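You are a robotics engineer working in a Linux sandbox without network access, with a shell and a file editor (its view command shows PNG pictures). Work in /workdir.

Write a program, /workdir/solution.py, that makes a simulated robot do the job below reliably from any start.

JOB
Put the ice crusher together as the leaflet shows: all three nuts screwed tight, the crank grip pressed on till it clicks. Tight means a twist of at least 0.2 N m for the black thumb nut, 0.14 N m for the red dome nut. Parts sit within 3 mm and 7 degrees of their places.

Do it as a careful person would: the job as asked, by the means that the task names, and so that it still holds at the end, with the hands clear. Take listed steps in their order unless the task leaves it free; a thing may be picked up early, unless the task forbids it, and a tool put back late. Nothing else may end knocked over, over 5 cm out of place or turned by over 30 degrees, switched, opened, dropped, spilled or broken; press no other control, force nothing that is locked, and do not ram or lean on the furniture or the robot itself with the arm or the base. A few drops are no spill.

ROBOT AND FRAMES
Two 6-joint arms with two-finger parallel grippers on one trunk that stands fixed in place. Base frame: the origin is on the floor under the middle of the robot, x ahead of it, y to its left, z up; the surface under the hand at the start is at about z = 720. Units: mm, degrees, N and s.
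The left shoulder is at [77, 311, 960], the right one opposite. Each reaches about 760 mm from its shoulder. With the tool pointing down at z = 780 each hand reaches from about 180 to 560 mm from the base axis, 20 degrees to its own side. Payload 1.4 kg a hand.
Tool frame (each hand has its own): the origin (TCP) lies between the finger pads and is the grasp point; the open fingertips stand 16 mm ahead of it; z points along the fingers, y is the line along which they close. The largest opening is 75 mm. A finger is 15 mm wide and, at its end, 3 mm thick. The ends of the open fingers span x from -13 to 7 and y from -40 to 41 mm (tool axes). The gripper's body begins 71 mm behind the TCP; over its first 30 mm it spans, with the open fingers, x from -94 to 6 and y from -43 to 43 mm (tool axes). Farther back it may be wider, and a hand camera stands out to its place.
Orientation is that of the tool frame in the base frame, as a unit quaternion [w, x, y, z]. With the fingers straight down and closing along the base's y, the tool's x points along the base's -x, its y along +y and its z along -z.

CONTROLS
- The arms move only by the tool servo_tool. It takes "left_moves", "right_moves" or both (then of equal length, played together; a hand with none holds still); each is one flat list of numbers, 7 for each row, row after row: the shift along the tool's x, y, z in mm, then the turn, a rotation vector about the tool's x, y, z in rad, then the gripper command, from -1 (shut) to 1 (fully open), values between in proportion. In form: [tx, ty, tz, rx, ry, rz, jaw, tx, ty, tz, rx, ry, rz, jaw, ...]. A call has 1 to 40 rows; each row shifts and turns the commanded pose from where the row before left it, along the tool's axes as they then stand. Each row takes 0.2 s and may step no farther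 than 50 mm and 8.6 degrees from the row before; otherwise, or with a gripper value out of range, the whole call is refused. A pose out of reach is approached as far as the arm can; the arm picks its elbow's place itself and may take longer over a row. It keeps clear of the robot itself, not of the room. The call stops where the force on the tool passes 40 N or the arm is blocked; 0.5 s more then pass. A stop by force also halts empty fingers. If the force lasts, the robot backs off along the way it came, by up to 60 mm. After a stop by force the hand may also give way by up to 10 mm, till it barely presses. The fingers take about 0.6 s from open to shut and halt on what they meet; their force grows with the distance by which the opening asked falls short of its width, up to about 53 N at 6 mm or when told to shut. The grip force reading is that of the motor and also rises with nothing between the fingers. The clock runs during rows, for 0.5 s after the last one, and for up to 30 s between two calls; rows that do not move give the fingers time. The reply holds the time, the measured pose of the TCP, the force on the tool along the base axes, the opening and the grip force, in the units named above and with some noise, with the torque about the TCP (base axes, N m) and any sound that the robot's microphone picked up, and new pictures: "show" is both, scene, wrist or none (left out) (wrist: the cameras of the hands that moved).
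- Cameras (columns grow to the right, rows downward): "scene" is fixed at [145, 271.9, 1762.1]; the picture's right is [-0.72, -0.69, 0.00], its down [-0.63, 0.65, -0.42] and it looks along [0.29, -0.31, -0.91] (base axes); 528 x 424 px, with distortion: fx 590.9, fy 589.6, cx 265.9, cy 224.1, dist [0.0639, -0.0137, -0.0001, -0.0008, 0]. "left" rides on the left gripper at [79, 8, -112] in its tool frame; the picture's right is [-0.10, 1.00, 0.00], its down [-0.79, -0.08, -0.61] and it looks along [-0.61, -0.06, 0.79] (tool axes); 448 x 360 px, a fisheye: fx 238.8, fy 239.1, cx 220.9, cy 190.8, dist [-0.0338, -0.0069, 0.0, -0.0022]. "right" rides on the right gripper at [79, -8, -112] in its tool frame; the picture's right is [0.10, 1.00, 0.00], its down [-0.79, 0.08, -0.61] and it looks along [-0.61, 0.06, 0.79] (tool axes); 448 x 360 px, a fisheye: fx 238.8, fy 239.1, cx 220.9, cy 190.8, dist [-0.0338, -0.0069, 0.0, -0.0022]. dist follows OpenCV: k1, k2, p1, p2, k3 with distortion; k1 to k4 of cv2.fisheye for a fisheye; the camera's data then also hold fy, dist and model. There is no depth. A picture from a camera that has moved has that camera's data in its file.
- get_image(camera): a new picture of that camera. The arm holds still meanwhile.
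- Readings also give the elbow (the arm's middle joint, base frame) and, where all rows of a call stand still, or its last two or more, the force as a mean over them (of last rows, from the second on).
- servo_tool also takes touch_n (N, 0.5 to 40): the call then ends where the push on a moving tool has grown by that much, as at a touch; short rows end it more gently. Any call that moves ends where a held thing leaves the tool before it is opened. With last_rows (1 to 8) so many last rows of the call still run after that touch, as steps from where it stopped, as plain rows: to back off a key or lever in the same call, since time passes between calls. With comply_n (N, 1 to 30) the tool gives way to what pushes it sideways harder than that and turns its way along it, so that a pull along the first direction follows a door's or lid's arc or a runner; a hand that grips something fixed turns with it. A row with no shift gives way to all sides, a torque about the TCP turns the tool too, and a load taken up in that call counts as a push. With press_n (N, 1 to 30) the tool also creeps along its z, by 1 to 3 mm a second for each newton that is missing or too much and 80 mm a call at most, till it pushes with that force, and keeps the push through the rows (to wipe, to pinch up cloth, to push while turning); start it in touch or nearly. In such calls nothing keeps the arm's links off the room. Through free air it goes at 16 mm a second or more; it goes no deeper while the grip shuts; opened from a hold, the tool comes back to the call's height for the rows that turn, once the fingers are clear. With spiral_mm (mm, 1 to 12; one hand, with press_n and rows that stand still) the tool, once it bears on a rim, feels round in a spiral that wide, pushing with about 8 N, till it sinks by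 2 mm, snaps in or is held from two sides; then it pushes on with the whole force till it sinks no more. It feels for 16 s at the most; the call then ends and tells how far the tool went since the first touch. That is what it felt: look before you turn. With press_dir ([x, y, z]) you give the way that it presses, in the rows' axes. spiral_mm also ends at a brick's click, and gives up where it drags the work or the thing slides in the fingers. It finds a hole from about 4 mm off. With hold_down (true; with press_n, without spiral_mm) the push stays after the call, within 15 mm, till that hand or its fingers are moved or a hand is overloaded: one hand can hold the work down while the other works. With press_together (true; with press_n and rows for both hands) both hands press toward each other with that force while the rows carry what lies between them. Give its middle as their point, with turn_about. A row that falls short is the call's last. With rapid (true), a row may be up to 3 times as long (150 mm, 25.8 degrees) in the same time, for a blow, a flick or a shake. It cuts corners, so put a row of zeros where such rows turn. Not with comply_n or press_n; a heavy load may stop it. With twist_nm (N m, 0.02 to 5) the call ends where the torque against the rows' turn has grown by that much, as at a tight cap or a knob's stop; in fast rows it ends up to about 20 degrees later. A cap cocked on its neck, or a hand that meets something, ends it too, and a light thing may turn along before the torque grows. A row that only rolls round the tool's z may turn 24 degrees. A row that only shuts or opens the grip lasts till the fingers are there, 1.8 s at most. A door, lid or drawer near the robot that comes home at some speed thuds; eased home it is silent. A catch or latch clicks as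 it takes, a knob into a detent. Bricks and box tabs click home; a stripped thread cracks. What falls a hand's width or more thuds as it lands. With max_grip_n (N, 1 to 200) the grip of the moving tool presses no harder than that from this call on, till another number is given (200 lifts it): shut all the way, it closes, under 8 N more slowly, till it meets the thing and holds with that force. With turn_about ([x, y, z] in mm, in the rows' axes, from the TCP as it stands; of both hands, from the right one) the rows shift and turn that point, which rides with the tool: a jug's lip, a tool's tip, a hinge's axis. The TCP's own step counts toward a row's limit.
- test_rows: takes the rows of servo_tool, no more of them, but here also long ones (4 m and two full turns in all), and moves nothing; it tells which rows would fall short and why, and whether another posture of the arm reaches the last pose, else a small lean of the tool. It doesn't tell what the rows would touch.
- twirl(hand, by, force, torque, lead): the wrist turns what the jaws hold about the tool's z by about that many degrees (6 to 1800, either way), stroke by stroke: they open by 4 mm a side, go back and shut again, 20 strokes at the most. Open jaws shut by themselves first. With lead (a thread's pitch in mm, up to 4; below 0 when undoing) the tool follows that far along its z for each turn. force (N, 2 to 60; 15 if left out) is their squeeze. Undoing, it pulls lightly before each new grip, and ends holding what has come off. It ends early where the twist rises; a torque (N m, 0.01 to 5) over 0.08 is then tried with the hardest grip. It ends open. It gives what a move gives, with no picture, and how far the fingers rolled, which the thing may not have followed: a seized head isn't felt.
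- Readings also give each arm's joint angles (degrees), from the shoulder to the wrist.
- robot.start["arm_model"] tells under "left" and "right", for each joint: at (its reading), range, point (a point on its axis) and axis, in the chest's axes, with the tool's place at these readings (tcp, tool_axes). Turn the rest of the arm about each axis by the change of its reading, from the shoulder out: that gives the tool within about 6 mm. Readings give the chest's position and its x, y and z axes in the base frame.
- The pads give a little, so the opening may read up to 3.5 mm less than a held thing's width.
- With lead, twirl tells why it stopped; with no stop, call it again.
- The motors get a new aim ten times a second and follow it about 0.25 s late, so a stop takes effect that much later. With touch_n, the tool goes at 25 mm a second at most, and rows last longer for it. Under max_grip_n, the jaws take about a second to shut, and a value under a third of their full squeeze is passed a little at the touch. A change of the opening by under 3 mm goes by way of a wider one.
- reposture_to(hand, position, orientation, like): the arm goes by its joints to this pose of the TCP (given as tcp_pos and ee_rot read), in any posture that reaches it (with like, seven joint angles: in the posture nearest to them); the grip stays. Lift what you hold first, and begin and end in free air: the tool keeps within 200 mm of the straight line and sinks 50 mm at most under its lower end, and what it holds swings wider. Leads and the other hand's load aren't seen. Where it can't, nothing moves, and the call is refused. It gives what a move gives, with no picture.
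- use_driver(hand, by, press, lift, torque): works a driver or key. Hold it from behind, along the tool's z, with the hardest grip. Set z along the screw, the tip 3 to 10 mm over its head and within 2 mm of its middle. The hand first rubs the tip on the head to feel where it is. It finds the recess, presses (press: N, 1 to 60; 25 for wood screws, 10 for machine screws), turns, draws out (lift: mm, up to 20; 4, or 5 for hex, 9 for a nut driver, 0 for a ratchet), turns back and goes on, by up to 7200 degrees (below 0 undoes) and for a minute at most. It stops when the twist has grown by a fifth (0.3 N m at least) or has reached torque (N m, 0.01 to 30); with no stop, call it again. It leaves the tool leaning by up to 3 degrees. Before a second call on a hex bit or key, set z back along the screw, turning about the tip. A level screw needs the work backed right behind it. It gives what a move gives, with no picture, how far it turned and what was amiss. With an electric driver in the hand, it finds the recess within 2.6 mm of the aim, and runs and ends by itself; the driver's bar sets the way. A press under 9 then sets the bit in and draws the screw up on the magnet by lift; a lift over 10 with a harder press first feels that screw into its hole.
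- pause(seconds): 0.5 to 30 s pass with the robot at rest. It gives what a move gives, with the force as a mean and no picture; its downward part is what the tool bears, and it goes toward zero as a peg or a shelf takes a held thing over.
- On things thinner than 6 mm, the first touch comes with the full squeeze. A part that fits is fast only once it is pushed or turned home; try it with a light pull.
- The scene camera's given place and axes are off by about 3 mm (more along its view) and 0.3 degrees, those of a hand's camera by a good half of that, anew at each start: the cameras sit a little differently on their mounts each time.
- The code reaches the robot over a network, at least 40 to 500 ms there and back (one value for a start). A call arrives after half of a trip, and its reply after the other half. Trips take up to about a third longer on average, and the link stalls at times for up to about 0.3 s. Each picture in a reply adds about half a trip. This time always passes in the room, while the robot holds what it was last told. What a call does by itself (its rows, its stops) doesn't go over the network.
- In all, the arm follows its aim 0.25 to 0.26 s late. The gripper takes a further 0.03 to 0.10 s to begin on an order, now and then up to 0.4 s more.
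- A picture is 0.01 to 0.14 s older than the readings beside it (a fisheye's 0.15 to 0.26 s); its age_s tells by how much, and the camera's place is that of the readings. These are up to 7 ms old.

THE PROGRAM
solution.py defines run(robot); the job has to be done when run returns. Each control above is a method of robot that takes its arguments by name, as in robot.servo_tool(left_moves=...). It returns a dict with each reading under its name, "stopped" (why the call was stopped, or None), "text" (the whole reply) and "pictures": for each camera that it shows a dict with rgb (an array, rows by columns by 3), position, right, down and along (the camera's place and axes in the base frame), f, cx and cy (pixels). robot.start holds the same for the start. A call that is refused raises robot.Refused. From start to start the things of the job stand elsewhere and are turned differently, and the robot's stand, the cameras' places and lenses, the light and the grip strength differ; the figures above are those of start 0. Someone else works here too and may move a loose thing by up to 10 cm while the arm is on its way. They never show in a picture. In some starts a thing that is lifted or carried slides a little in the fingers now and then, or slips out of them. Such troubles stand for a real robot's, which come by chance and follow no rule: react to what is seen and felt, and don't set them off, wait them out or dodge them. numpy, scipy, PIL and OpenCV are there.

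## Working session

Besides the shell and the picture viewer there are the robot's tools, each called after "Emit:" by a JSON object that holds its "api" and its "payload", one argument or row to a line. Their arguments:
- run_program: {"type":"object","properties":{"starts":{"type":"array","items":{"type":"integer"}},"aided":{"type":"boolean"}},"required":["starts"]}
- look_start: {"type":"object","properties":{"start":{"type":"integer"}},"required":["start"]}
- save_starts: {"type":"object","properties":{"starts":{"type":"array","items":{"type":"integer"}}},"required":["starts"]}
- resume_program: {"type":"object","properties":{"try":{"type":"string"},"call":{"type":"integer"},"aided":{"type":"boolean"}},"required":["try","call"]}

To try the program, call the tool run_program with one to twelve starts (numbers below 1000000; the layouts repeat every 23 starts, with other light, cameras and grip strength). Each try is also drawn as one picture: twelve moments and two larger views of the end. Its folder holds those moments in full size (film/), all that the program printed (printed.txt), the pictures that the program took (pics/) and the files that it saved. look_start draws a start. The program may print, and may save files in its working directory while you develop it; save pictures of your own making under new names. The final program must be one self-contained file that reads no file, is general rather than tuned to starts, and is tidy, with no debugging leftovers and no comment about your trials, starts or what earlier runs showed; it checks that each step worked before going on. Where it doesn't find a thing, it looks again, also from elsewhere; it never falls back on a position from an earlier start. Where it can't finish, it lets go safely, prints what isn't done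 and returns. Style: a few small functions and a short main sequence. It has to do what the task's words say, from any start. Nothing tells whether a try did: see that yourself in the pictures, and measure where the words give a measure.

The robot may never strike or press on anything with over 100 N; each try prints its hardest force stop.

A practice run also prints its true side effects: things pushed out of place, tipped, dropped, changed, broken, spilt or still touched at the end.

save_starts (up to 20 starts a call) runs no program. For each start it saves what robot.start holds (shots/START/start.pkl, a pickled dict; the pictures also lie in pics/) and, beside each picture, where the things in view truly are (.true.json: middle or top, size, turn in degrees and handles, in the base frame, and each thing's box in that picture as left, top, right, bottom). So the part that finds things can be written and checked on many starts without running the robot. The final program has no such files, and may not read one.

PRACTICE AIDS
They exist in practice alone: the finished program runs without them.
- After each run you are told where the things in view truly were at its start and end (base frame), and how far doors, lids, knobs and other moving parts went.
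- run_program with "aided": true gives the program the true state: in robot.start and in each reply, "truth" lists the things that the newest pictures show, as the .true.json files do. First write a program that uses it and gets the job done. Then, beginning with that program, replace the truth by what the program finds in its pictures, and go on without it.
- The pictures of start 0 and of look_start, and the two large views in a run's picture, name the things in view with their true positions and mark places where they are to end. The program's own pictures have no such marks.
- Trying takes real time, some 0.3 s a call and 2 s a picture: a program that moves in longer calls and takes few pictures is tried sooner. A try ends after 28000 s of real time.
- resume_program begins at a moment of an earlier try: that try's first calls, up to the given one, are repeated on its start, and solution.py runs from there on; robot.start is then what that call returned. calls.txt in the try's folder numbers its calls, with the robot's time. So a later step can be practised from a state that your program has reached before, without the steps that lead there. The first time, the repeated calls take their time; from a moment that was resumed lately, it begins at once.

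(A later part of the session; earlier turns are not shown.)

```bash
cd /workdir; cat src/30_vision*
```

```text
# ---------------------------------------------------------------- fitting models to pictures

# Each material's log of red over green, of blue over green and of brightness; and their spreads.
TINTS = {'mat': (-.11, .05, 4.5, .035, .035, .25), 'wood': (.17, -.27, 4.9, .045, .05, .35),
         'red': (.9, -.03, 4.1, .25, .1, .5), 'blue': (-.5, .85, 4.2, .3, .25, .5),
         'brass': (.2, -.75, 4.2, .12, .22, .4), 'white': (0, -.02, 5.2, .04, .04, .2),
         'black': (0, 0, 3.7, .09, .11, .28), 'steel': (.04, -.02, 4.6, .11, .1, .35)}


def materials(rgb):
    """For each material a map of the log of its likelihood."""
    r, g, b = np.log(rgb + 10).transpose(2, 0, 1)
    tint = np.dstack([r - g, b - g, (r + g + b) / 3])
    like = {look: np.exp(-.5 * (((tint - t[:3]) / t[3:]) ** 2).sum(2)) for look, t in TINTS.items()}
    rival = {look: .1 + 2 * (like['mat'] + like['wood']) * (look not in ('mat', 'wood')) for look in TINTS}
    return {look: np.float32(np.log(like[look] / (like[look] + rival[look]) + .05)) for look in TINTS}


def camera_pose(picture):
    u, _, v = np.linalg.svd(np.c_[picture['right'], picture['down'], picture['along']])
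    return pose(picture['position'], u @ v)


class View:
    """A picture, the Body that took it and the bodies that may be seen in it."""

    def __init__(self, picture, camera, bodies=()):
        self.camera, self.bodies = camera, list(bodies)
        self.focal, self.centre = np.array([picture['f'], picture['fy']]), np.array([picture['cx'], picture['cy']])
        self.dist, self.fisheye = np.array(picture['dist']), picture['model'] == 'fisheye'
        rgb = np.asarray(picture['rgb'], np.float32)
        lit = ndimage.binary_fill_holes(cv2.blur(rgb.max(2), (3, 3)) > 9) if self.fisheye else np.ones(rgb.shape[:2])
        self.usable = cv2.erode(np.uint8(lit), np.ones((7, 7)), borderValue=0) > 0
        self.rgb = rgb * np.float32(90 / np.median(rgb.mean(2)[self.usable]))
        self.soft = cv2.GaussianBlur(self.rgb, (0, 0), 1.2)

    def bend(self, a):
        """The lens: from the angle off its axis (fisheye) or that angle's tangent to the picture's radius."""
        k = self.dist[:4] if self.fisheye else self.dist[[0, 1, 4]]
        return a * np.polyval([*k[::-1], 1], np.minimum(a, 1.3) ** 2)

    def project(self, points):
        X = moved(inv(self.camera.T), points)
        r = np.hypot(X[..., 0], X[..., 1]) + 1e-9
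        a = np.arctan2(r, X[..., 2]) if self.fisheye else r / np.maximum(X[..., 2], 1)
        return X[..., :2] * (self.bend(a) / r)[..., None] * self.focal + self.centre

    def rays(self, pixels):
        xy = (pixels - self.centre) / self.focal
        a = r = np.linalg.norm(xy, axis=-1, keepdims=True) + 1e-9
        for _ in range(6):
            a = a * r / self.bend(a)
        a = a if self.fisheye else np.arctan(a)
        return np.concatenate([xy / r * np.sin(a), np.cos(a)], -1) @ self.camera.T[:3, :3].T

    def holds(self, pixels):
        return lookup(np.float32(self.usable), pixels) > .5

    def covered(self, bodies, margin):
        """The pixels that these bodies cover, or come so near to."""
        pixels = np.indices(self.usable.shape)[::-1, 1::3, 1::3].transpose(1, 2, 0)
        hit = cast(bodies, self.camera.T[:3, 3], self.rays(pixels.reshape(-1, 2)))[1] >= 0
        hit = cv2.resize(np.uint8(hit).reshape(pixels.shape[:2]), self.usable.shape[::-1])
        return ndimage.maximum_filter(hit, 2 * margin + 1) > 0

    def freeze(self, arm, chest):
        """Makes the view independent of the hand's later moves, and blanks out the robot; its fingers tell what grey is."""
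        grey = np.median(self.rgb[self.usable & self.covered(arm.fingers, 0)], axis=0)
        self.materials = materials(cv2.GaussianBlur(self.rgb, (0, 0), .7) * grey.mean() / grey)
        self.usable &= ~self.covered([*arm.fingers, arm.palm, chest], 6)
        self.camera = Body('camera', local=arm.camera.local, parent=copy.copy(arm.hand))
        return self

    def slopes(self, points):
        """Pixels per mm of each point's shift along the base axes."""
        return (self.project(points[:, None] + .01 * np.eye(3)) - self.project(points)[:, None]).swapaxes(1, 2) / .01


def lookup(image, pixels):
    """The image's values at pixels of any shape."""
    flat = np.float32(pixels).reshape(-1, 2)
    if not len(flat):
        return np.zeros(pixels.shape[:-1] + image.shape[2:])
    padded = np.pad(flat, ((0, -len(flat) % 512), (0, 0))).reshape(-1, 512, 2)
    values = cv2.remap(image, padded, None, cv2.INTER_LINEAR).reshape(-1, *image.shape[2:])
    return values[:len(flat)].reshape(pixels.shape[:-1] + image.shape[2:])


class Outline:
    """The points of some bodies at which a view should show a step in colour."""

    def __init__(self, view, bodies, gap=3.5):
        self.view, self.bodies = view, bodies
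        eye, points, tangents, owner = view.camera.T[:3, 3], [], [], []
        for i, body in enumerate(bodies):
            T = body.T
            spacing = gap * max(np.linalg.norm(moved(T, body.middle) - eye), 110) / view.focal[0]
            for solid in body.solids:
                p, t = solid.edges(moved(inv(T), eye), spacing)
                points.append(moved(T, p))
                tangents.append(t @ T[:3, :3].T)
                owner.append(np.full(len(p), i))
        points, tangents, owner = np.vstack(points), np.vstack(tangents), np.concatenate(owner)
        pixels = view.project(points)
        inside = view.holds(pixels)
        points, tangents, owner, pixels = points[inside], tangents[inside], owner[inside], pixels[inside]
        normals = unit(view.project(points + .1 * tangents) - pixels)[:, ::-1] * [1, -1]
        scene = list(bodies) + [b for b in view.bodies if b not in bodies]
        depth, index, colour = cast(scene, eye, view.rays(np.vstack([pixels + .5 * normals, pixels - .5 * normals])))
        n, reach = len(points), np.linalg.norm(points - eye, axis=1)
        gone = depth.reshape(2, n) - reach
        touches = (index.reshape(2, n) == owner) & (gone < 8)
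        hidden = (gone < -np.where(index.reshape(2, n) == owner, 7, 1.5)).any(0)
        keep = touches.any(0) & ~hidden & (np.linalg.norm(colour[:n] - colour[n:], axis=1) > 18)
        self.points, self.pixels, self.normals, self.owner = points[keep], pixels[keep], normals[keep], owner[keep]
        self.colours = colour.reshape(2, n, 3)[:, keep]
        self.local = self.points.copy()
        for i, body in enumerate(bodies):
            self.local[self.owner == i] = moved(inv(body.T), self.points[self.owner == i])

    def search(self, reach):
        """Finds the steps in colour of the expected kind within reach pixels across each point."""
        s = np.arange(-reach - 1.5, reach + 1.6, .5)
        line = self.pixels[:, None] + s[:, None] * self.normals[:, None]
        aside = self.normals[:, None, ::-1] * [1, -1]
        rgb = sum(lookup(self.view.rgb, line + k * aside) for k in (-1, 0, 1)) / 3
        rise, step = (rgb[:, 4:] - rgb[:, :-4]), (self.colours[0] - self.colours[1])[:, None]
        along = (rise * unit(step)).sum(2)
        astray = np.sqrt(np.maximum((rise ** 2).sum(2) - along ** 2, 0))
        before, peak, after = along[:, :-2], along[:, 1:-1], along[:, 2:]
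        worth = np.clip((peak - .6 * astray[:, 1:-1] - 3) / (.3 * np.linalg.norm(step, axis=2) + 8), 0, 1)
        worth *= (peak > before) & (peak >= after) & self.view.holds(line[:, 3:-3])
        offset = s[3:-3] + .25 * (before - after) / np.minimum(before - 2 * peak + after, -1e-6) * (worth > 0)
        best = np.argsort(-worth * np.exp(-.5 * (offset / reach) ** 2), axis=1)[:, :4]
        self.worth, self.offset = np.take_along_axis(worth, best, 1), np.take_along_axis(offset, best, 1)
        return self

    def misfit(self, sigma):
        """For each point: how far the edge lies across it (pixels), and how sure that is."""
        for i, body in enumerate(self.bodies):
            self.points[self.owner == i] = moved(body.T, self.local[self.owner == i])
        gap = self.offset - ((self.view.project(self.points) - self.pixels) * self.normals).sum(1, keepdims=True)
        weight = self.worth * np.exp(-.5 * (gap / sigma) ** 2)
        total = weight.sum(1)
        return (weight * gap).sum(1) / (total + 1e-9), total / (total + .25) * self.worth.max(1, initial=0)

    def flow(self, free):
        """Pixels that each point moves for each mm and degree of each free body's pose."""
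        slope = self.view.slopes(self.points)
        J, seer = np.zeros((len(slope), 2, 6 * len(free))), self.view.camera.chain()
        for k, body in enumerate(free):
            sign = np.array([body in b.chain() for b in self.bodies])[self.owner] - 1. * (body in seer)
            if sign.any():
                T = body.T
                lever = np.cross(self.points[:, None] - T[:3, 3], slope) * DEG
                J[..., 6 * k:6 * k + 6] = sign[:, None, None] * np.dstack([slope @ T[:3, :3], lever @ T[:3, :3]])
        return J

    def likeness(self, pixels, pick=slice(None)):
        """How well the picture shows the picked points' steps in colour at other pixels (0 to 1), coarsely."""
        rise = lookup(self.view.soft, pixels + 2 * self.normals[pick]) - lookup(self.view.soft, pixels - 2 * self.normals[pick])
        step = np.float32(self.colours[0, pick] - self.colours[1, pick])
        along = np.einsum('...ij,ij->...i', rise, unit(step))
        astray = np.sqrt(np.maximum(np.einsum('...j,...j->...', rise, rise) - along ** 2, 0))
        return np.clip((along - .6 * astray) / (.5 * np.linalg.norm(step, axis=1) + 10), 0, 1)


def sweep(views, body, targets=None):
    """Tries poses all over a body's prior and leaves it at the best: the start for a fit from far off."""
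    outlines = [Outline(v, [b for b in v.bodies if b.solids and (targets is None or b in targets)], 5) for v in views]
    spread = np.linalg.cholesky(np.linalg.inv(body.info))
    picks = [slice(0, None, len(o.points) // 300 + 1) for o in outlines]
    flows = [o.flow([body])[pick] @ spread for o, pick in zip(outlines, picks)]
    stack = np.vstack(flows).reshape(-1, 6)
    if len(stack) < 20:
        return
    _, sizes, ways = np.linalg.svd(stack / np.sqrt(len(stack) / 2), full_matrices=False)
    steps = [np.linspace(-2.7, 2.7, 2 * int(min(size * 1.1, 10)) + 1) * (size * 1.1 >= 1) for size in sizes[:4]]
    tries = np.array(list(itertools.product(*steps)))
    tries = tries[np.linalg.norm(tries, axis=1) < 3.2] @ ways[:4]
    score = sum(o.likeness(o.pixels[pick] + np.einsum('nij,kj->kni', flow, tries), pick).sum(1)
                for o, pick, flow in zip(outlines, picks, flows))
    body.local = body.local @ from_twist(spread @ tries[np.argmax(score * (1 - .015 * (tries ** 2).sum(1)))])


def fit(views, free, targets=None, reaches=(6, 3)):
    """Moves the free bodies till the targets' outlines lie on the pictures' edges; gives the information gained."""
    for reach in reaches:
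        seen = [(v, [b for b in v.bodies if b.solids and (targets is None or b in targets)]) for v in views]
        outlines = [Outline(view, bodies).search(reach) for view, bodies in seen if bodies]
        slopes = [np.einsum('ni,nij->nj', o.normals, o.flow(free)) for o in outlines]
        for sigma in np.geomspace(reach / 2, max(reach / 5, .7), 6):
            H, g = np.zeros((6 * len(free),) * 2), np.zeros(6 * len(free))
            for outline, J in zip(outlines, slopes):
                gap, weight = outline.misfit(sigma)
                weight = weight / (1 + .3 * sigma ** 2)
                H, g = H + J.T * weight @ J, g + J.T @ (weight * gap)
            gained = H.copy()
            for k, body in enumerate(free):
                own = slice(6 * k, 6 * k + 6)
                H[own, own] += body.info
                g[own] -= body.info @ to_twist(inv(body.belief) @ body.local)
            for body, step in zip(free, np.linalg.solve(H, g).reshape(-1, 6)):
                body.local = body.local @ from_twist(step)
    return gained


def evidence(views, *bodies):
    """For each point of the bodies' expected edges: how surely a view shows it."""
    return np.concatenate([Outline(view, bodies).search(2).misfit(.8)[1] for view in views] + [[]])


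def support(views, *bodies):
    """The share of the bodies' expected edges that the views show; a few points count for little."""
    sure = evidence(views, *bodies)
    return sure.sum() / (.8 * len(sure) + 5)
```

```bash
cd /workdir; cat src/40_arm* src/50_bench*
```

```text
# ---------------------------------------------------------------- the arms

LOWEST, HIGHEST = np.array([-130, -80, 28, -82, -80, -110.]), np.array([130, 112, 168, 83, 80, 110.])
JERK = np.array([.25, .3, .45, .3, .3, .3])          # the least that a stuck joint moves when it breaks loose
STIFF = np.array([1.4, 1.4, 1.4, .175, .175, .175])  # N m for each degree by which a joint trails its command
FOREARM, ELBOW_BEND = np.hypot(60, 245), np.arctan2(60, 245)


def forward(q):
    """The tool's pose in the shoulder's frame."""
    return (spin(2, q[0]) @ shift(20) @ spin(1, q[1]) @ shift(z=264) @ spin(1, q[2]) @ shift(-60, 0, 245)
            @ spin(1, q[3]) @ shift(z=74) @ spin(0, -q[4]) @ spin(2, q[5]) @ shift(44, 0, 166.35))


def backward(T):
    """The joint angles for a pose in the shoulder's frame; the elbow is straight if it is too far."""
    wrist = moved(T, np.array([-44, 0, -166.35]))
    M = spin(2, -heading(wrist)) @ T
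    lean = np.arctan2(M[0, 2], M[2, 2]) % (2 * np.pi)
    r, z = np.hypot(*wrist[:2]) - 20 - 74 * np.sin(lean), wrist[2] - 74 * np.cos(lean)
    bend = np.arccos(np.clip((r * r + z * z - 264 ** 2 - FOREARM ** 2) / (2 * 264 * FOREARM), -1, 1))
    upper = np.arctan2(r, z) - np.arctan2(FOREARM * np.sin(bend), 264 + FOREARM * np.cos(bend))
    return np.array([heading(wrist) * DEG, upper, bend + ELBOW_BEND, lean - upper - bend - ELBOW_BEND,
                     np.arcsin(np.clip(M[1, 2], -1, 1)), np.arctan2(M[1, 0], M[1, 1])]) / DEG


def leeway(q):
    """How far the joints are from their limits."""
    return min((q - LOWEST).min(), (HIGHEST - q).min())


def levers(q):
    """How the tool's position changes with each joint (mm a degree)."""
    return (np.array([forward(q + d)[:3, 3] for d in .1 * np.eye(6)]) - forward(q)[:3, 3]).T / .1


def strain(q):
    """How far each joint's command must lead for the hand to lift with 1 N."""
    return levers(q)[2] / (1000 * DEG) / STIFF


def aimed(yaw, pitch):
    """A tool that points down, with its fingers swung ahead by the pitch, toward the heading yaw."""
    return spin(2, yaw) @ spin(1, 180 - pitch)


class Kinematics:
    """Links an arm's readings to its true pose, and learns their errors from the pictures (a Kalman filter).

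    The errors: offsets of the joints, of the shoulder and of the tool, and a rest that fades as the arm moves on.
    """
    REST = np.array([1.5, 1.5, 1.5, .3, .3, .3])

    def __init__(self, sign):
        self.shoulder, self.error = shift(60, 300 * sign, 960), np.zeros(24)
        self.last = np.array([0, 35, 90, 45, 0, 0.])
        self.spread = np.diag(np.r_[1, 1, 1, 3, 2.5, 1.5, [12] * 3, [.7] * 3, [1.5] * 3, [.5] * 3, self.REST] ** 2)
        self.learn(self.last, self.shoulder @ forward(self.last), firmness(7, 7, 7, 99, 99, 99))

    def pose_at(self, q, error=None):
        e = self.error if error is None else error
        return self.shoulder @ from_twist(e[6:12]) @ forward(q + e[:6]) @ from_twist(e[12:18] + e[18:])

    def joints_for(self, T):
        return backward(self.ends[0] @ T @ self.ends[1]) - self.error[:6]

    def slopes(self, q):
        back = inv(self.pose_at(q))
        return np.array([to_twist(back @ self.pose_at(q, self.error + d)) for d in .01 * np.eye(24)]).T / .01

    def expect(self, q):
        """The true pose to expect at these joints, and how firmly."""
        keep = np.r_[np.ones(18), np.full(6, np.exp(-np.linalg.norm(q - self.last) / 30 - .1))]
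        self.error, self.last = self.error * keep, q
        self.spread = self.spread * np.outer(keep, keep) + np.diag((1 - keep ** 2) * np.tile(self.REST, 4) ** 2)
        J = self.slopes(q)
        return self.pose_at(q), np.linalg.inv(J @ self.spread @ J.T)

    def learn(self, q, T, gained):
        """Takes in the best guess of the true pose at these joints, and the information that a picture added."""
        J = self.slopes(q)
        cross = self.spread @ J.T
        for _ in range(2):
            self.error = self.error + cross @ np.linalg.solve(J @ cross, to_twist(inv(self.pose_at(q)) @ T))
        self.spread = self.spread - cross @ np.linalg.solve(np.eye(6) + gained @ J @ cross, gained) @ cross.T
        self.ends = inv(self.shoulder @ from_twist(self.error[6:12])), inv(from_twist(self.error[12:18] + self.error[18:]))


class Arm:
    """One arm with its gripper and camera; its moves make up for the joints' friction."""

    def __init__(self, robot, side):
        self.robot, self.side, self.sign = robot, side, 1 if side == 'left' else -1
        self.model, self.jaw, self.load, self.clicked = Kinematics(self.sign), 1, None, False
        self.hand, self.hulls = Body('hand'), hand_body(self.sign)
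        self.palm = Body('palm', [box('hand', (-94, 8), (-70, 70), (-100, -63))], parent=self.hand, gap=30)
        self.fingers = [Body('finger', finger(s), parent=self.hand, gap=30) for s in SIDES]
        self.friction, self.sag = np.array([.3, 1.15, .78, .75, .63, .45]), np.zeros(6)
        self.read(robot.start)
        mount = inv(self.model.shoulder @ forward(self.q)) @ camera_pose(robot.start['pictures'][side])
        self.camera = Body('camera', local=mount, parent=self.hand, info=firmness(1.5, 1.5, 1.5, .01, .01, .01))
        self.command = self.q

    def read(self, reply):
        """Takes in a reply's readings; the tool's position makes the rounded joint angles finer."""
        j, mirror = reply[self.side + '_joint angles'], -self.sign
        q = np.array([mirror * j[0], j[1], j[3], j[4], mirror * (90 - j[5]), mirror * j[6]])
        J, gap = levers(q), reply[self.side + '_tcp_pos'] - (self.model.shoulder @ forward(q))[:3, 3]
        self.q = q + J.T @ np.linalg.solve(J @ J.T + 8 * np.eye(3), gap)
        self.reply, self.width, self.twist = reply, reply[self.side + '_width'], reply[self.side + '_moment'][2]
        self.clicked |= any(sound in reply['text'].partition('heard')[2] for sound in ('snap', 'click'))
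        self.hand.put(self.model.pose_at(self.q))
        for s, body in zip(SIDES, self.fingers):
            body.local = shift(y=s * self.width / 2)

    def rows(self, commands):
        """The rows that take the commanded pose through these joint angles."""
        rows, here = [], forward(self.command)
        for there in map(forward, commands):
            step = to_twist(inv(here) @ there)
            count = int(max(np.linalg.norm(step[:3]) / 49, np.linalg.norm(step[3:]) / 8.5)) + 1
            for k in range(count):
                back = from_twist(step * -k / count)[:3, :3]
                rows.append([*back @ step[:3] / count, *step[3:] * DEG / count, self.jaw])
            here = there
        return np.array(rows)

    def send(self, commands, **options):
        """Plays joint commands; tells whether they ran to their end."""
        rows = self.rows(commands)
        for k in range(0, len(rows), 40):
            self.read(self.robot.servo_tool(**{self.side + '_moves': rows[k:k + 40].ravel().tolist()}, **options))
            if self.reply['stopped'] or 'out of reach' in self.reply['text']:
                self.command = self.q
                if self.load and 'left the tool' in self.reply['text']:
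                    raise Setback(f'the {self.load.name} has slipped out')
                return False
        self.command = commands[-1]
        return True

    def neutral(self, q):
        """The command that holds the joints at q with friction to spare on both sides."""
        return q + self.sag + (KINDS[self.load.name].weight * strain(q) if self.load else 0)

    def follow(self, path, rest=2, free=True, **options):
        """Moves through joint angles, one row each, with the command ahead of each joint by its friction."""
        commands, way, at, start = [], np.zeros(6), self.q, self.q
        for q in path:
            moves = abs(q - at) > .08
            way, at = np.where(moves, np.sign(q - at), way), np.where(moves, q, at)
            commands.append(self.neutral(at) + way * self.friction)
        done = self.send(commands + commands[-1:] * rest, **options)
        if done and free:
            short = np.clip(at - self.q, -.8, .8) * (way != 0)
            short = np.where(abs(self.q - start) > .15, short, way * np.maximum(abs(short) - JERK, 0))
            self.sag = np.clip(.95 * self.sag + .25 * short, -.7, .7)
            self.friction = np.clip(self.friction + .2 * way * short, .15, 1.8)
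        return done

    def line(self, T, pace):
        """Joint angles along the straight way to a pose, so many mm a row."""
        here = self.hand.T
        step = to_twist(inv(here) @ T)
        count = int(max(np.linalg.norm(step[:3]) / pace, np.linalg.norm(step[3:]) / 7)) + 1
        return [self.model.joints_for(here @ from_twist(step * k / count)) for k in range(1, count + 1)]

    def go(self, T, pace=12, within=np.inf, **options):
        """Moves straight to a pose, and corrects till the tool is within so many mm of it."""
        done = self.follow(self.line(T, pace), **options)
        for _ in range(3):
            if done and np.linalg.norm((inv(T) @ self.hand.T)[:3, 3]) > within:
                goal = self.model.joints_for(T)
                done = self.follow([np.where(abs(goal - self.q) > .6 * JERK, goal, self.q)])
        return done

    def nudge(self, points, by):
        """Shifts points of the hand sideways by the wrist alone, which spares them the jerks of the big joints."""
        joints, step = [3, 4, 5][:len(points) + 1], np.zeros(6)
        own = moved(inv(self.hand.T), points)
        J = np.array([(moved(self.model.pose_at(self.q + d), own) - points)[:, :2].ravel() for d in .1 * np.eye(6)]).T / .1
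        step[joints] = np.linalg.lstsq(J[:, joints], by[:, :2].ravel(), rcond=None)[0].clip(-3, 3)
        step *= abs(step) > .11
        run_up = -.5 * np.sign(step) * (abs(step) < JERK)
        self.follow(self.q + np.vstack([run_up] * 3 * int(run_up.any()) + [np.linspace(run_up, step, 5)[1:]]))

    def shoulder_step(self, up):
        return np.array([0, up / levers(self.q)[2, 1], 0, 0, 0, 0])

    def hoist(self, up):
        """Lifts the hand by the shoulder alone."""
        self.follow(self.q + np.linspace(0, 1, 4)[1:, None] * self.shoulder_step(up), free=False)

    def lean(self, drop, push, swing=np.zeros((4, 6))):
        """Sinks by the shoulder alone by so many mm and then pushes down, while the wrist swings by these angles."""
        spring = strain(self.q)
        lead = np.clip(-push * spring, -.7 * self.friction, .7 * self.friction)
        lead[1] = self.friction[1] - push * spring[1]
        start, step = self.neutral(self.q), self.shoulder_step(-drop) + lead
        self.send([*(start + np.linspace(0, 1, 4)[1:, None] * step), *(start + step + swing)])

    def bear(self, push):
        """Pushes straight down on what the hand touches."""
        goal = self.neutral(self.q) - push * strain(self.q) + [0, self.friction[1] * (push > 0), 0, 0, 0, 0]
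        self.send([*np.linspace(self.command, goal, 5)[1:], goal, goal])

    def anchor(self):
        """Gives the command afresh, since a stop or many rows leave it a little unknown."""
        command = self.neutral(self.q)
        T = self.model.shoulder @ forward(command)
        turn = np.roll(Rotation.from_matrix(T[:3, :3]).as_quat(), 1)
        with contextlib.suppress(self.robot.Refused):
            self.read(self.robot.reposture_to(hand=self.side, position=T[:3, 3].tolist(), orientation=turn.tolist()))
            self.command = command

    def set_jaw(self, width):
        """The fingers go to this opening during the next move."""
        self.jaw = float(np.clip(width / 37.5 - 1, -1, 1))

    def open_to(self, width, force=200):
        self.set_jaw(width)
        self.send([self.command], max_grip_n=force)
# ---------------------------------------------------------------- what stands on the table

FLAT, LEANING = firmness(2, 2, .05, .05, .05, 2), firmness(2, 2, 2, 4, 4, 3)
IN_HAND, SEATED = firmness(1.5, 1.5, 1.5, 2, 2, 3), firmness(.6, .6, .3, .3, .3, 2)
SWIVELS = firmness(.3, .3, .3, .3, .3, 6)


def hand_hulls(arm, width):
    """The hand's convex pieces, each with its offset."""
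    hulls = [(hull, np.zeros(3)) for hull in arm.hulls]
    return hulls + [(hull, np.array([0, s * width / 2, 0])) for s, f in zip(SIDES, arm.fingers) for hull in f.solids]


def along(stops, pace):
    """Joint angles along a broken line, at most so many degrees apart."""
    return np.vstack([np.linspace(a, b, int(abs((b - a) * [1.2, 1.2, 1.2, 1, 1, .8]).max() / pace) + 2)[1:]
                      for a, b in zip(stops, stops[1:])])


def track(view, part):
    """A held part may have slid between the pads, so it is also sought farther off."""
    local, belief, info, found = part.local, part.belief, part.info, support([view], part)
    part.put(local, part.parent, adjoint(local).T @ firmness(4, .6, 4, 1.5, 7, 1.5) @ adjoint(local))
    sweep([view], part, [part])
    fit([view], [part], [part], (6, 4, 2))
    off, gain = to_twist(inv(belief) @ part.local), support([view], part) - found
    if gain > (.01 if off @ IN_HAND @ off > 16 else .08):
        part.put(part.local, part.parent, IN_HAND)
    else:
        part.local, part.belief, part.info = local, belief, info


class Room:
    """The obstacles, as points, and how far a hand stays from them."""

    def __init__(self, bench, without=None):
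        bodies = [b for b in bench.known + bench.furniture if without not in b.chain() and not bench.holder(b)]
        self.ground, self.points = bench.ground, np.vstack([moved(b.T, b.skin) for b in bodies])
        self.few = thinned(self.points, 9)

    def gap(self, hulls, T, limit, rough=False):
        """The least distance, up to a limit, between anything and these pieces of a hand at T."""
        corners = moved(T, np.vstack([hull.corners + offset for hull, offset in hulls]))
        points = self.few if rough else self.points
        points = points[points[:, 2] > corners[:, 2].min() - limit]
        points = moved(inv(T), points[((points > corners.min(0) - limit) & (points < corners.max(0) + limit)).all(1)])
        return min(limit, (corners[:, 2] - self.ground(corners, 4)).min() + 3,
                   *(hull.distance(points - offset).min(initial=limit) for hull, offset in hulls))


class Bench:
    """The robot and all that it knows of the table."""

    def __init__(self, robot):
        self.robot, self.arms = robot, [Arm(robot, side) for side in ('left', 'right')]
        self.board, self.random = Body('board', SHAPES['board'], gap=50), np.random.default_rng(0)
        self.parts = [Body(name, SHAPES[name]) for name in ['stand'] + [name for name, _ in STEPS]]
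        leaflet = Hull('paper', [(x, y, z) for x in (-215, 305) for y, z in ((235, 0), (370, 270), (420, 270), (420, 0))])
        self.kept_free = []
        self.chest = Body('chest', [box('hand', (0, 166), (-433, 433), (777, 903))], gap=12)
        self.furniture = [self.chest, Body('leaflet', [leaflet], parent=self.board, gap=12)]

    @property
    def known(self):
        """The parts whose whereabouts are known; a lost one has no prior."""
        return [part for part in self.parts if self.holder(part) or part.chain()[-1].info is not None]

    def part(self, name):
        return next(part for part in self.parts if part.name == name)

    def holder(self, body):
        return next((arm for arm in self.arms if arm.hand in body.chain()), None)

    def ground(self, points, margin=0):
        x, y, _ = abs(moved(inv(self.board.T), points)).T
        return np.where((x < 299 + margin) & (y < 149 + margin), BOARD, TABLE)

    def lay(self, part, T, eye=None):
        """Notes that a part lies loose at about this pose; it is slid along the line of sight till it has support."""
        for _ in range(2):
            skin = moved(T, part.skin)
            ray = UP if eye is None else unit(eye - skin.mean(0))
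            T = shift(*ray * (self.ground(skin) - skin[:, 2]).max() / ray[2]) @ T
        on_edge = np.ptp(self.ground(skin, 3) + self.ground(skin, -3)) > 0 and part.name != 'stand'
        if tilt_of(T) < 35 and not on_edge:
            part.put(shift(*T[:2, 3], self.ground(skin).max()) @ spin(2, heading(T[:2, 0])), None, FLAT)
        else:
            part.put(T, None, LEANING)

    def shoot(self, arm):
        picture = self.robot.get_image(camera=arm.side)['pictures'][arm.side]
        expected, firm = arm.model.expect(arm.q)
        arm.hand.put(expected, None, firm)
        return View(picture, arm.camera, [self.board, *self.known, *arm.fingers, arm.palm])

    def look(self, arm, *subjects):
        """Takes a picture; measures the hand's pose from the things around it, and the subjects' poses too."""
        view, things = self.shoot(arm), [self.board] + self.known
        marks = [b for b in things if not self.holder(b) and not set(b.chain()) & set(subjects)]
        sweep([view], arm.hand, marks)
        fit([view], [arm.hand], marks, (6, 3))
        for body in subjects:
            if body.info is not SEATED:
                sweep([view], body, [b for b in things if body in b.chain()])
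        gained = fit([view], [arm.hand, *subjects], things, (4, 2))
        arm.model.learn(arm.q, arm.hand.local, gained[:6, :6] / 4)
        if arm.load in subjects:
            track(view, arm.load)
        return view

    def route(self, arm, goal):
        """Joint angles along a way to the goal that keeps clear of everything."""
        room, hulls = Room(self), hand_hulls(arm, max(arm.width, 37.5 * (arm.jaw + 1)))
        if arm.load:
            hulls.append((Hull('hand', moved(arm.load.local, arm.load.skin[::5])), np.zeros(3)))
        ends = [(q, room.gap(hulls, arm.model.pose_at(q), 25, True)) for q in (arm.q, goal)]

        def free(q):
            wanted = min(25, *(gap - 2 + 1.5 * abs(q - end).max() for end, gap in ends))
            return room.gap(hulls, arm.model.pose_at(q), 25, True) >= wanted

        for attempt in range(600):
            size = min(attempt / 40, 1) ** .5
            lift = self.random.uniform([-12, -40, -20, -25, -15, -30], [12, -5, 30, 25, 15, 30], (2, 6)) * size
            vias = np.clip([arm.q + lift[0], goal + lift[1]], LOWEST, HIGHEST)
            stops = [arm.q, *(vias if attempt else []), goal]
            if all(map(free, self.random.permutation(along(stops, 2)))):
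                return along(stops, 6)
        raise Setback(f'no free way for the {arm.side} hand')

    def travel(self, arm, T):
        done = arm.follow(self.route(arm, arm.model.joints_for(T)), rest=3)
        trouble = arm.reply['stopped']
        arm.anchor()
        if not done:
            raise Setback(trouble or f'the {arm.side} arm fell short')

    def park(self, arm):
        T = shift(250, 470 * arm.sign, 1000) @ aimed(35 * arm.sign, 0)
        if np.linalg.norm(arm.hand.T[:3, 3] - T[:3, 3]) > 40:
            self.travel(arm, T)

    def visit(self, arm, T):
        """Takes a hand to a pose, with the other one out of its way."""
        self.park(self.arms[arm is self.arms[0]])
        self.travel(arm, T)
```

```bash
cd /workdir; cat src/60_plan*
```

```text
# ---------------------------------------------------------------- choosing a hand and a pinch

HOVER = 45
PITCHES, ODD_PITCHES = (0, 15, 30, 42, 52), (-45, -30, 60)
FINGERTIP = np.array([(7, 0, 14.5), (0, 0, 16), (-9, 0, 12), (-28, 0, -14)])
TURNS = range(0, 360, 15)


def raised(T, by):
    return shift(z=by) @ T


def turned(T, degrees):
    return pose(T[:3, 3], (spin(2, degrees) @ T)[:3, :3])


def withdrawn(T, by):
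    """A hand's pose farther up, with the same things between its fingers."""
    return shift(*by * unit(UP - T[:3, 1] * T[2, 1])) @ T


def span(part, pinch):
    """How wide a part is between the pads: across its axis, or from foot to top."""
    return KINDS[part.name].width if abs(pinch[2, 1]) < .7 else np.ptp(part.skin[:, 2])


def pinch_at(tip, pitch, aside=0):
    """The hand's pose in a part's frame with the fingertips at this height."""
    drop = -moved(aimed(0, pitch), FINGERTIP)[:, 2].min()
    return shift(-1.5 - pitch / (20 if pitch > 0 else 6.5), aside, tip + drop) @ aimed(0, pitch)


def pinches(name, pitches):
    """The hand's possible poses in a part's frame, each with its pitch."""
    kind, places = KINDS[name], [spin(2, turn) for turn in TURNS if name != 'crank' or abs(wrap(turn, 180)) <= 30]
    if name == 'stand':
        places = [shift(s * STUD) @ place for s in SIDES for place in places if s * place[0, 0] < .6]
    for tip, pitch, s in itertools.product(kind.tips, pitches, SIDES if kind.aside else (1,)):
        if name != 'stand' or pitch >= 30 + 10 * (tip < 70):
            yield from ((place @ pinch_at(tip, pitch, s * kind.aside), pitch) for place in places)


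class Chooser:
    """Rates poses of a hand by how well they are reached and how clear of things they are."""

    def __init__(self, bench, part=None):
        self.room, self.known = Room(bench, part), {}

    def cost(self, arm, T, width, heights, fine=0):
        """Fine moves want a well bent elbow."""
        key = arm.side, width, heights, fine, *T[:3].round(1).ravel()
            self.known[key] = self.rate(arm, T, width, heights, fine)

    def rate(self, arm, T, width, heights, fine):
        joints = np.array([arm.model.joints_for(raised(T, h)) for h in (heights[0], heights[-1])])
        free = min(map(leeway, joints))
        if free < 0:
            return np.inf
        hulls = hand_hulls(arm, min(width, 75))
        gap = min(self.room.gap(hulls, raised(T, h), 12) for h in heights)
        straight = max(75 - joints[:, 2].mean(), 0) ** 2 / 300
        return np.inf if gap < 2.5 else 12 / (free + 3) + 12 / gap + abs(joints[0, 4:]).sum() / 60 + fine * straight

    def taking(self, arm, part, pinch):
        return self.cost(arm, part.T @ pinch, span(part, pinch) + 26, (0, 20, HOVER), .3)

    def fitting(self, arm, name, T):
        """The cost of fitting a part, if the hand would be at T with the part on its seat."""
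        kind = KINDS[name]
        heights = kind.release, (kind.release + kind.entry) / 2, kind.entry + 10, kind.clear + 25
        return self.cost(arm, T, kind.width + 10, heights) + self.cost(arm, T, kind.width, (kind.entry,), 3) / 3


def choose(bench, part, goals):
    """The best (arm, pinch, goal) by which one pinch takes the part to one of the goals; None if there is none."""
    chooser, best = Chooser(bench, part), (np.inf, None)
    swings = (-25, 0, 25) if part.name == 'crank' else (0,)
    for arm, (pinch, pitch) in itertools.product(bench.arms, pinches(part.name, PITCHES) if tilt_of(part.T) < 45 else ()):
        cost = abs(pitch - 15) / 25 + chooser.taking(arm, part, pinch)
        for goal in goals if cost < best[0] else ():
            total = cost + np.mean([chooser.fitting(arm, part.name, goal @ spin(2, a) @ pinch) for a in swings])
            if total < best[0]:
                best = total, (arm, pinch, goal)
    return best[1]


def grasps(bench, part):
    """The hand's possible poses on a loose part, whichever way up it lies, each with its pitch."""
    pitches, tilt = PITCHES + ODD_PITCHES, tilt_of(part.T)
    if tilt < 45:
        return list(pinches(part.name, pitches))
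    waist = moved(part.T, (KINDS[part.name].tips[0] + 6) * UP)
    floor = bench.ground(waist[None])[0]
    yaws = TURNS if tilt > 135 else heading(part.T[:2, 2]) + np.arange(0, 360, 90 if part.radius < 25 else 180)
    place = inv(part.T) @ shift(*waist[:2], floor)
    return [(place @ spin(2, yaw) @ pinch_at(max(waist[2] - floor - 7, 2.5), pitch), pitch) for yaw in yaws for pitch in pitches]


class Rests:
    """The free places on the board for a part, the nearest to the stand and the robot first."""

    def __init__(self, bench, part):
        self.part, self.board, self.chooser = part, bench.board.T, Chooser(bench, part)
        self.taken = cKDTree(np.vstack([self.chooser.room.few, *bench.kept_free])[:, :2])
        grid = moved(self.board, np.array(list(itertools.product(range(-260, 261, 26), range(-121, 122, 22), [9]))))
        room = self.taken.query(grid[:, :2])[0] - np.ptp(part.skin[:, 1]) / 2
        liking = np.linalg.norm(grid - bench.part('stand').T[:3, 3] * [.7, .7, 1], axis=1) - 4 * np.minimum(room, 50)
        self.spots = [grid[k] for k in np.argsort(liking) if room[k] > 14]

    def choose(self, arm, pinch, spot, tilt):
        """The cost and the hand's pose for setting the part down at a spot, with its axis tilted about so far."""
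        part, best = self.part, (np.inf, None)
        for pitch in (-30, -15, *PITCHES):
            held = aimed(0, pitch) @ inv(pinch)
            skin, askew = moved(held, part.skin), abs(tilt_of(held) - tilt)
            foot = np.r_[moved(held, part.middle)[:2], skin[:, 2].min()]
            for turn in TURNS if askew < 22 else ():
                place = shift(*spot) @ spin(2, turn) @ shift(*-foot)
                points, T = moved(place, skin[::9]), place @ aimed(0, pitch)
                cost = askew / 4 + self.chooser.cost(arm, T, span(part, pinch) + 14, (0, HOVER), .3)
                if (cost < best[0] and (abs(moved(inv(self.board), points)[:, :2]) < [296, 146]).all()
                        and self.taken.query(points[:, :2])[0].min() > 12):
                    best = cost, T
        return best


def choose_detour(bench, part, goals):
    """The (arm, pinch, hand's pose) for laying a part down so that it is easier to take to its seat, or None."""
    rests, options, tilt = Rests(bench, part), {}, 90 * round(tilt_of(part.T) / 90)
    for arm, (pinch, pitch) in itertools.product(bench.arms, grasps(bench, part)):
        option, kind = (rests.chooser.taking(arm, part, pinch), arm, pinch), (arm, round(pinch[2, 2], 1), round(pinch[2, 0], 1))
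        if option[0] < options.get(kind, [np.inf])[0]:
            options[kind] = option
    for aim, spot in itertools.product((max(tilt - 90, 0), tilt), rests.spots[:30] if options else ()):
        plans = [(rests.choose(arm, pinch, spot, aim), cost, arm, pinch) for cost, arm, pinch in options.values()]
        (cost, T), _, arm, pinch = min(plans, key=lambda plan: plan[0][0] + plan[1])
        if cost < np.inf and (aim or takeable(bench, part, T @ inv(pinch), goals)):
            return arm, pinch, T


def takeable(bench, part, T, goals):
    """Whether one pinch would take the part to its seat if it lay at T."""
    before = part.local, part.parent, part.info
    bench.lay(part, T)
    plan = not goals or choose(bench, part, goals)
    part.put(*before)
    return bool(plan)


def barred(bench):
    """The loose parts that the growing assembly would keep the hands from."""
    future, parts, furniture = {'stand': bench.part('stand')}, [], bench.furniture
    for part, (name, x) in zip(bench.parts[1:], STEPS):
        if part in bench.known and part.parent is None:
            chooser, options = Chooser(bench, part), itertools.product(bench.arms, grasps(bench, part))
            if not any(chooser.taking(arm, part, pinch) < 7 for arm, (pinch, _) in options):
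                parts.append(part)
        future[name] = Body(name, SHAPES[name], shift(x, 0, KINDS[name].seat), future[KINDS[name].base])
        bench.furniture = bench.furniture + [future[name]]
    bench.furniture = furniture
    return parts


def handy(bench, T, reach):
    """Whether a stand at T is well within reach, with the board under both posts."""
    points = moved(T, np.array([(0, 0, 0), (-STUD, 0, 0), (STUD, 0, 0)]))
    radii = np.hypot(points[:, 0] - 60, abs(points[:, 1]) - 300)
    return radii[0] < reach and radii.max() < reach + 25 and points[:, 0].min() > 300 and bench.ground(points, -5).min() == BOARD


def glide(start, end, pace):
    """Poses of the stand on its way from one pose to another, at most so many mm or degrees apart."""
    step = to_twist(inv(start) @ end)
    return [start @ from_twist(step * k) for k in np.linspace(0, 1, int(np.linalg.norm(step) / pace) + 2)]


def choose_berth(bench, stand):
    """The nearest place within reach to drag the stand to, and the parts that lie in the way."""
    plate, options = stand.solids[0], []
    loose = [(part, moved(part.T, thinned(part.skin, 8))) for part in bench.known if not part.parent and part is not stand]
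    for x, y, turn in itertools.product(range(-150, 151, 25), range(-60, 61, 15), (-20, 0, 20)):
        T = bench.board.T @ shift(x, y, BOARD - TABLE) @ spin(2, turn)
        T = T @ spin(2, 180 * (T[:3, 0] @ stand.T[:3, 0] < 0))
        if handy(bench, T, 520) and (bench.ground(moved(T, plate.corners)) == BOARD).all():
            way = [inv(at) for at in glide(stand.T, T, 20)]
            blocking = [part for part, skin in loose if min(plate.distance(moved(back, skin)).min() for back in way) < 18]
            cost = np.linalg.norm(to_twist(inv(stand.T) @ T)) + sum(15 + part.radius for part in blocking)
            options.append((cost, T, blocking))
    if not options:
        raise Setback('there is no place within reach for the stand')
    return min(options, key=lambda option: option[0])[1:]


def choose_view(bench, point, arms, skip=0, distances=(60, 110, 170, 240)):
    """A hand and a pose from which its camera sees a point well; skip passes over the best ones."""
    chooser, options = Chooser(bench), []
    for arm, pitch, turn, distance in itertools.product(arms, (0, 20, 40), (-45, 0, 45), distances):
        yaw = heading(point - arm.model.shoulder[:3, 3]) + turn
        T = shift(*point) @ aimed(yaw, pitch) @ shift(-40 + distance / 4, 0, -distance)
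        cost, eye = chooser.cost(arm, T, 75, (-12, 0)), (T @ arm.camera.local)[:3, 3]
        if cost < np.inf:
            aims = point + 12 * np.array([(1, 0, 0), (-1, 0, 0), (0, 1, 0), (0, -1, 0), (0, 0, 1)]) - eye
            hidden = cast(bench.known, eye, unit(aims))[0] < np.linalg.norm(aims, axis=1) - 35
            options.append((cost + distance * (1 + pitch / 70) / 60 + 2 * hidden.sum(), arm, T))
    if not options:
        raise Setback('no place to look from')
    return sorted(options, key=lambda option: option[0])[3 * skip % len(options)][1:]


def choose_strokes(bench, nut, axis):
    """The (arm, pinch, first and last angle) that turn a nut about its axis farthest in one stroke."""
    room, turns, best = Room(bench, nut), np.arange(-240, 241, 5), (-np.inf, None)
    for arm, pitch in itertools.product(bench.arms, (15, 30, 42, 52, 62)):
        pinch, hulls = pinch_at(KINDS[nut.name].tips[0], pitch), hand_hulls(arm, KINDS[nut.name].width + 10)
        poses = [axis @ spin(2, turn) @ pinch for turn in turns]
        joints = np.array([[arm.model.joints_for(raised(T, h)) for h in (0, 30)] for T in poses])
        runs, count = ndimage.label([min(map(leeway, q)) > 3 and q[0, 2] > 40 and room.gap(hulls, T, 6) > 3
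                                     for T, q in zip(poses, joints)])
        for run in range(1, count + 1):
            arc = turns[runs == run]
            worth = min(np.ptp(arc), 200) - pitch
            if np.ptp(arc) >= 60 and worth > best[0]:
                best = worth, (arm, pinch, min(arc[-1] - 5, arc.mean() + 100), max(arc[0] + 5, arc.mean() - 100))
    return best[1]
```

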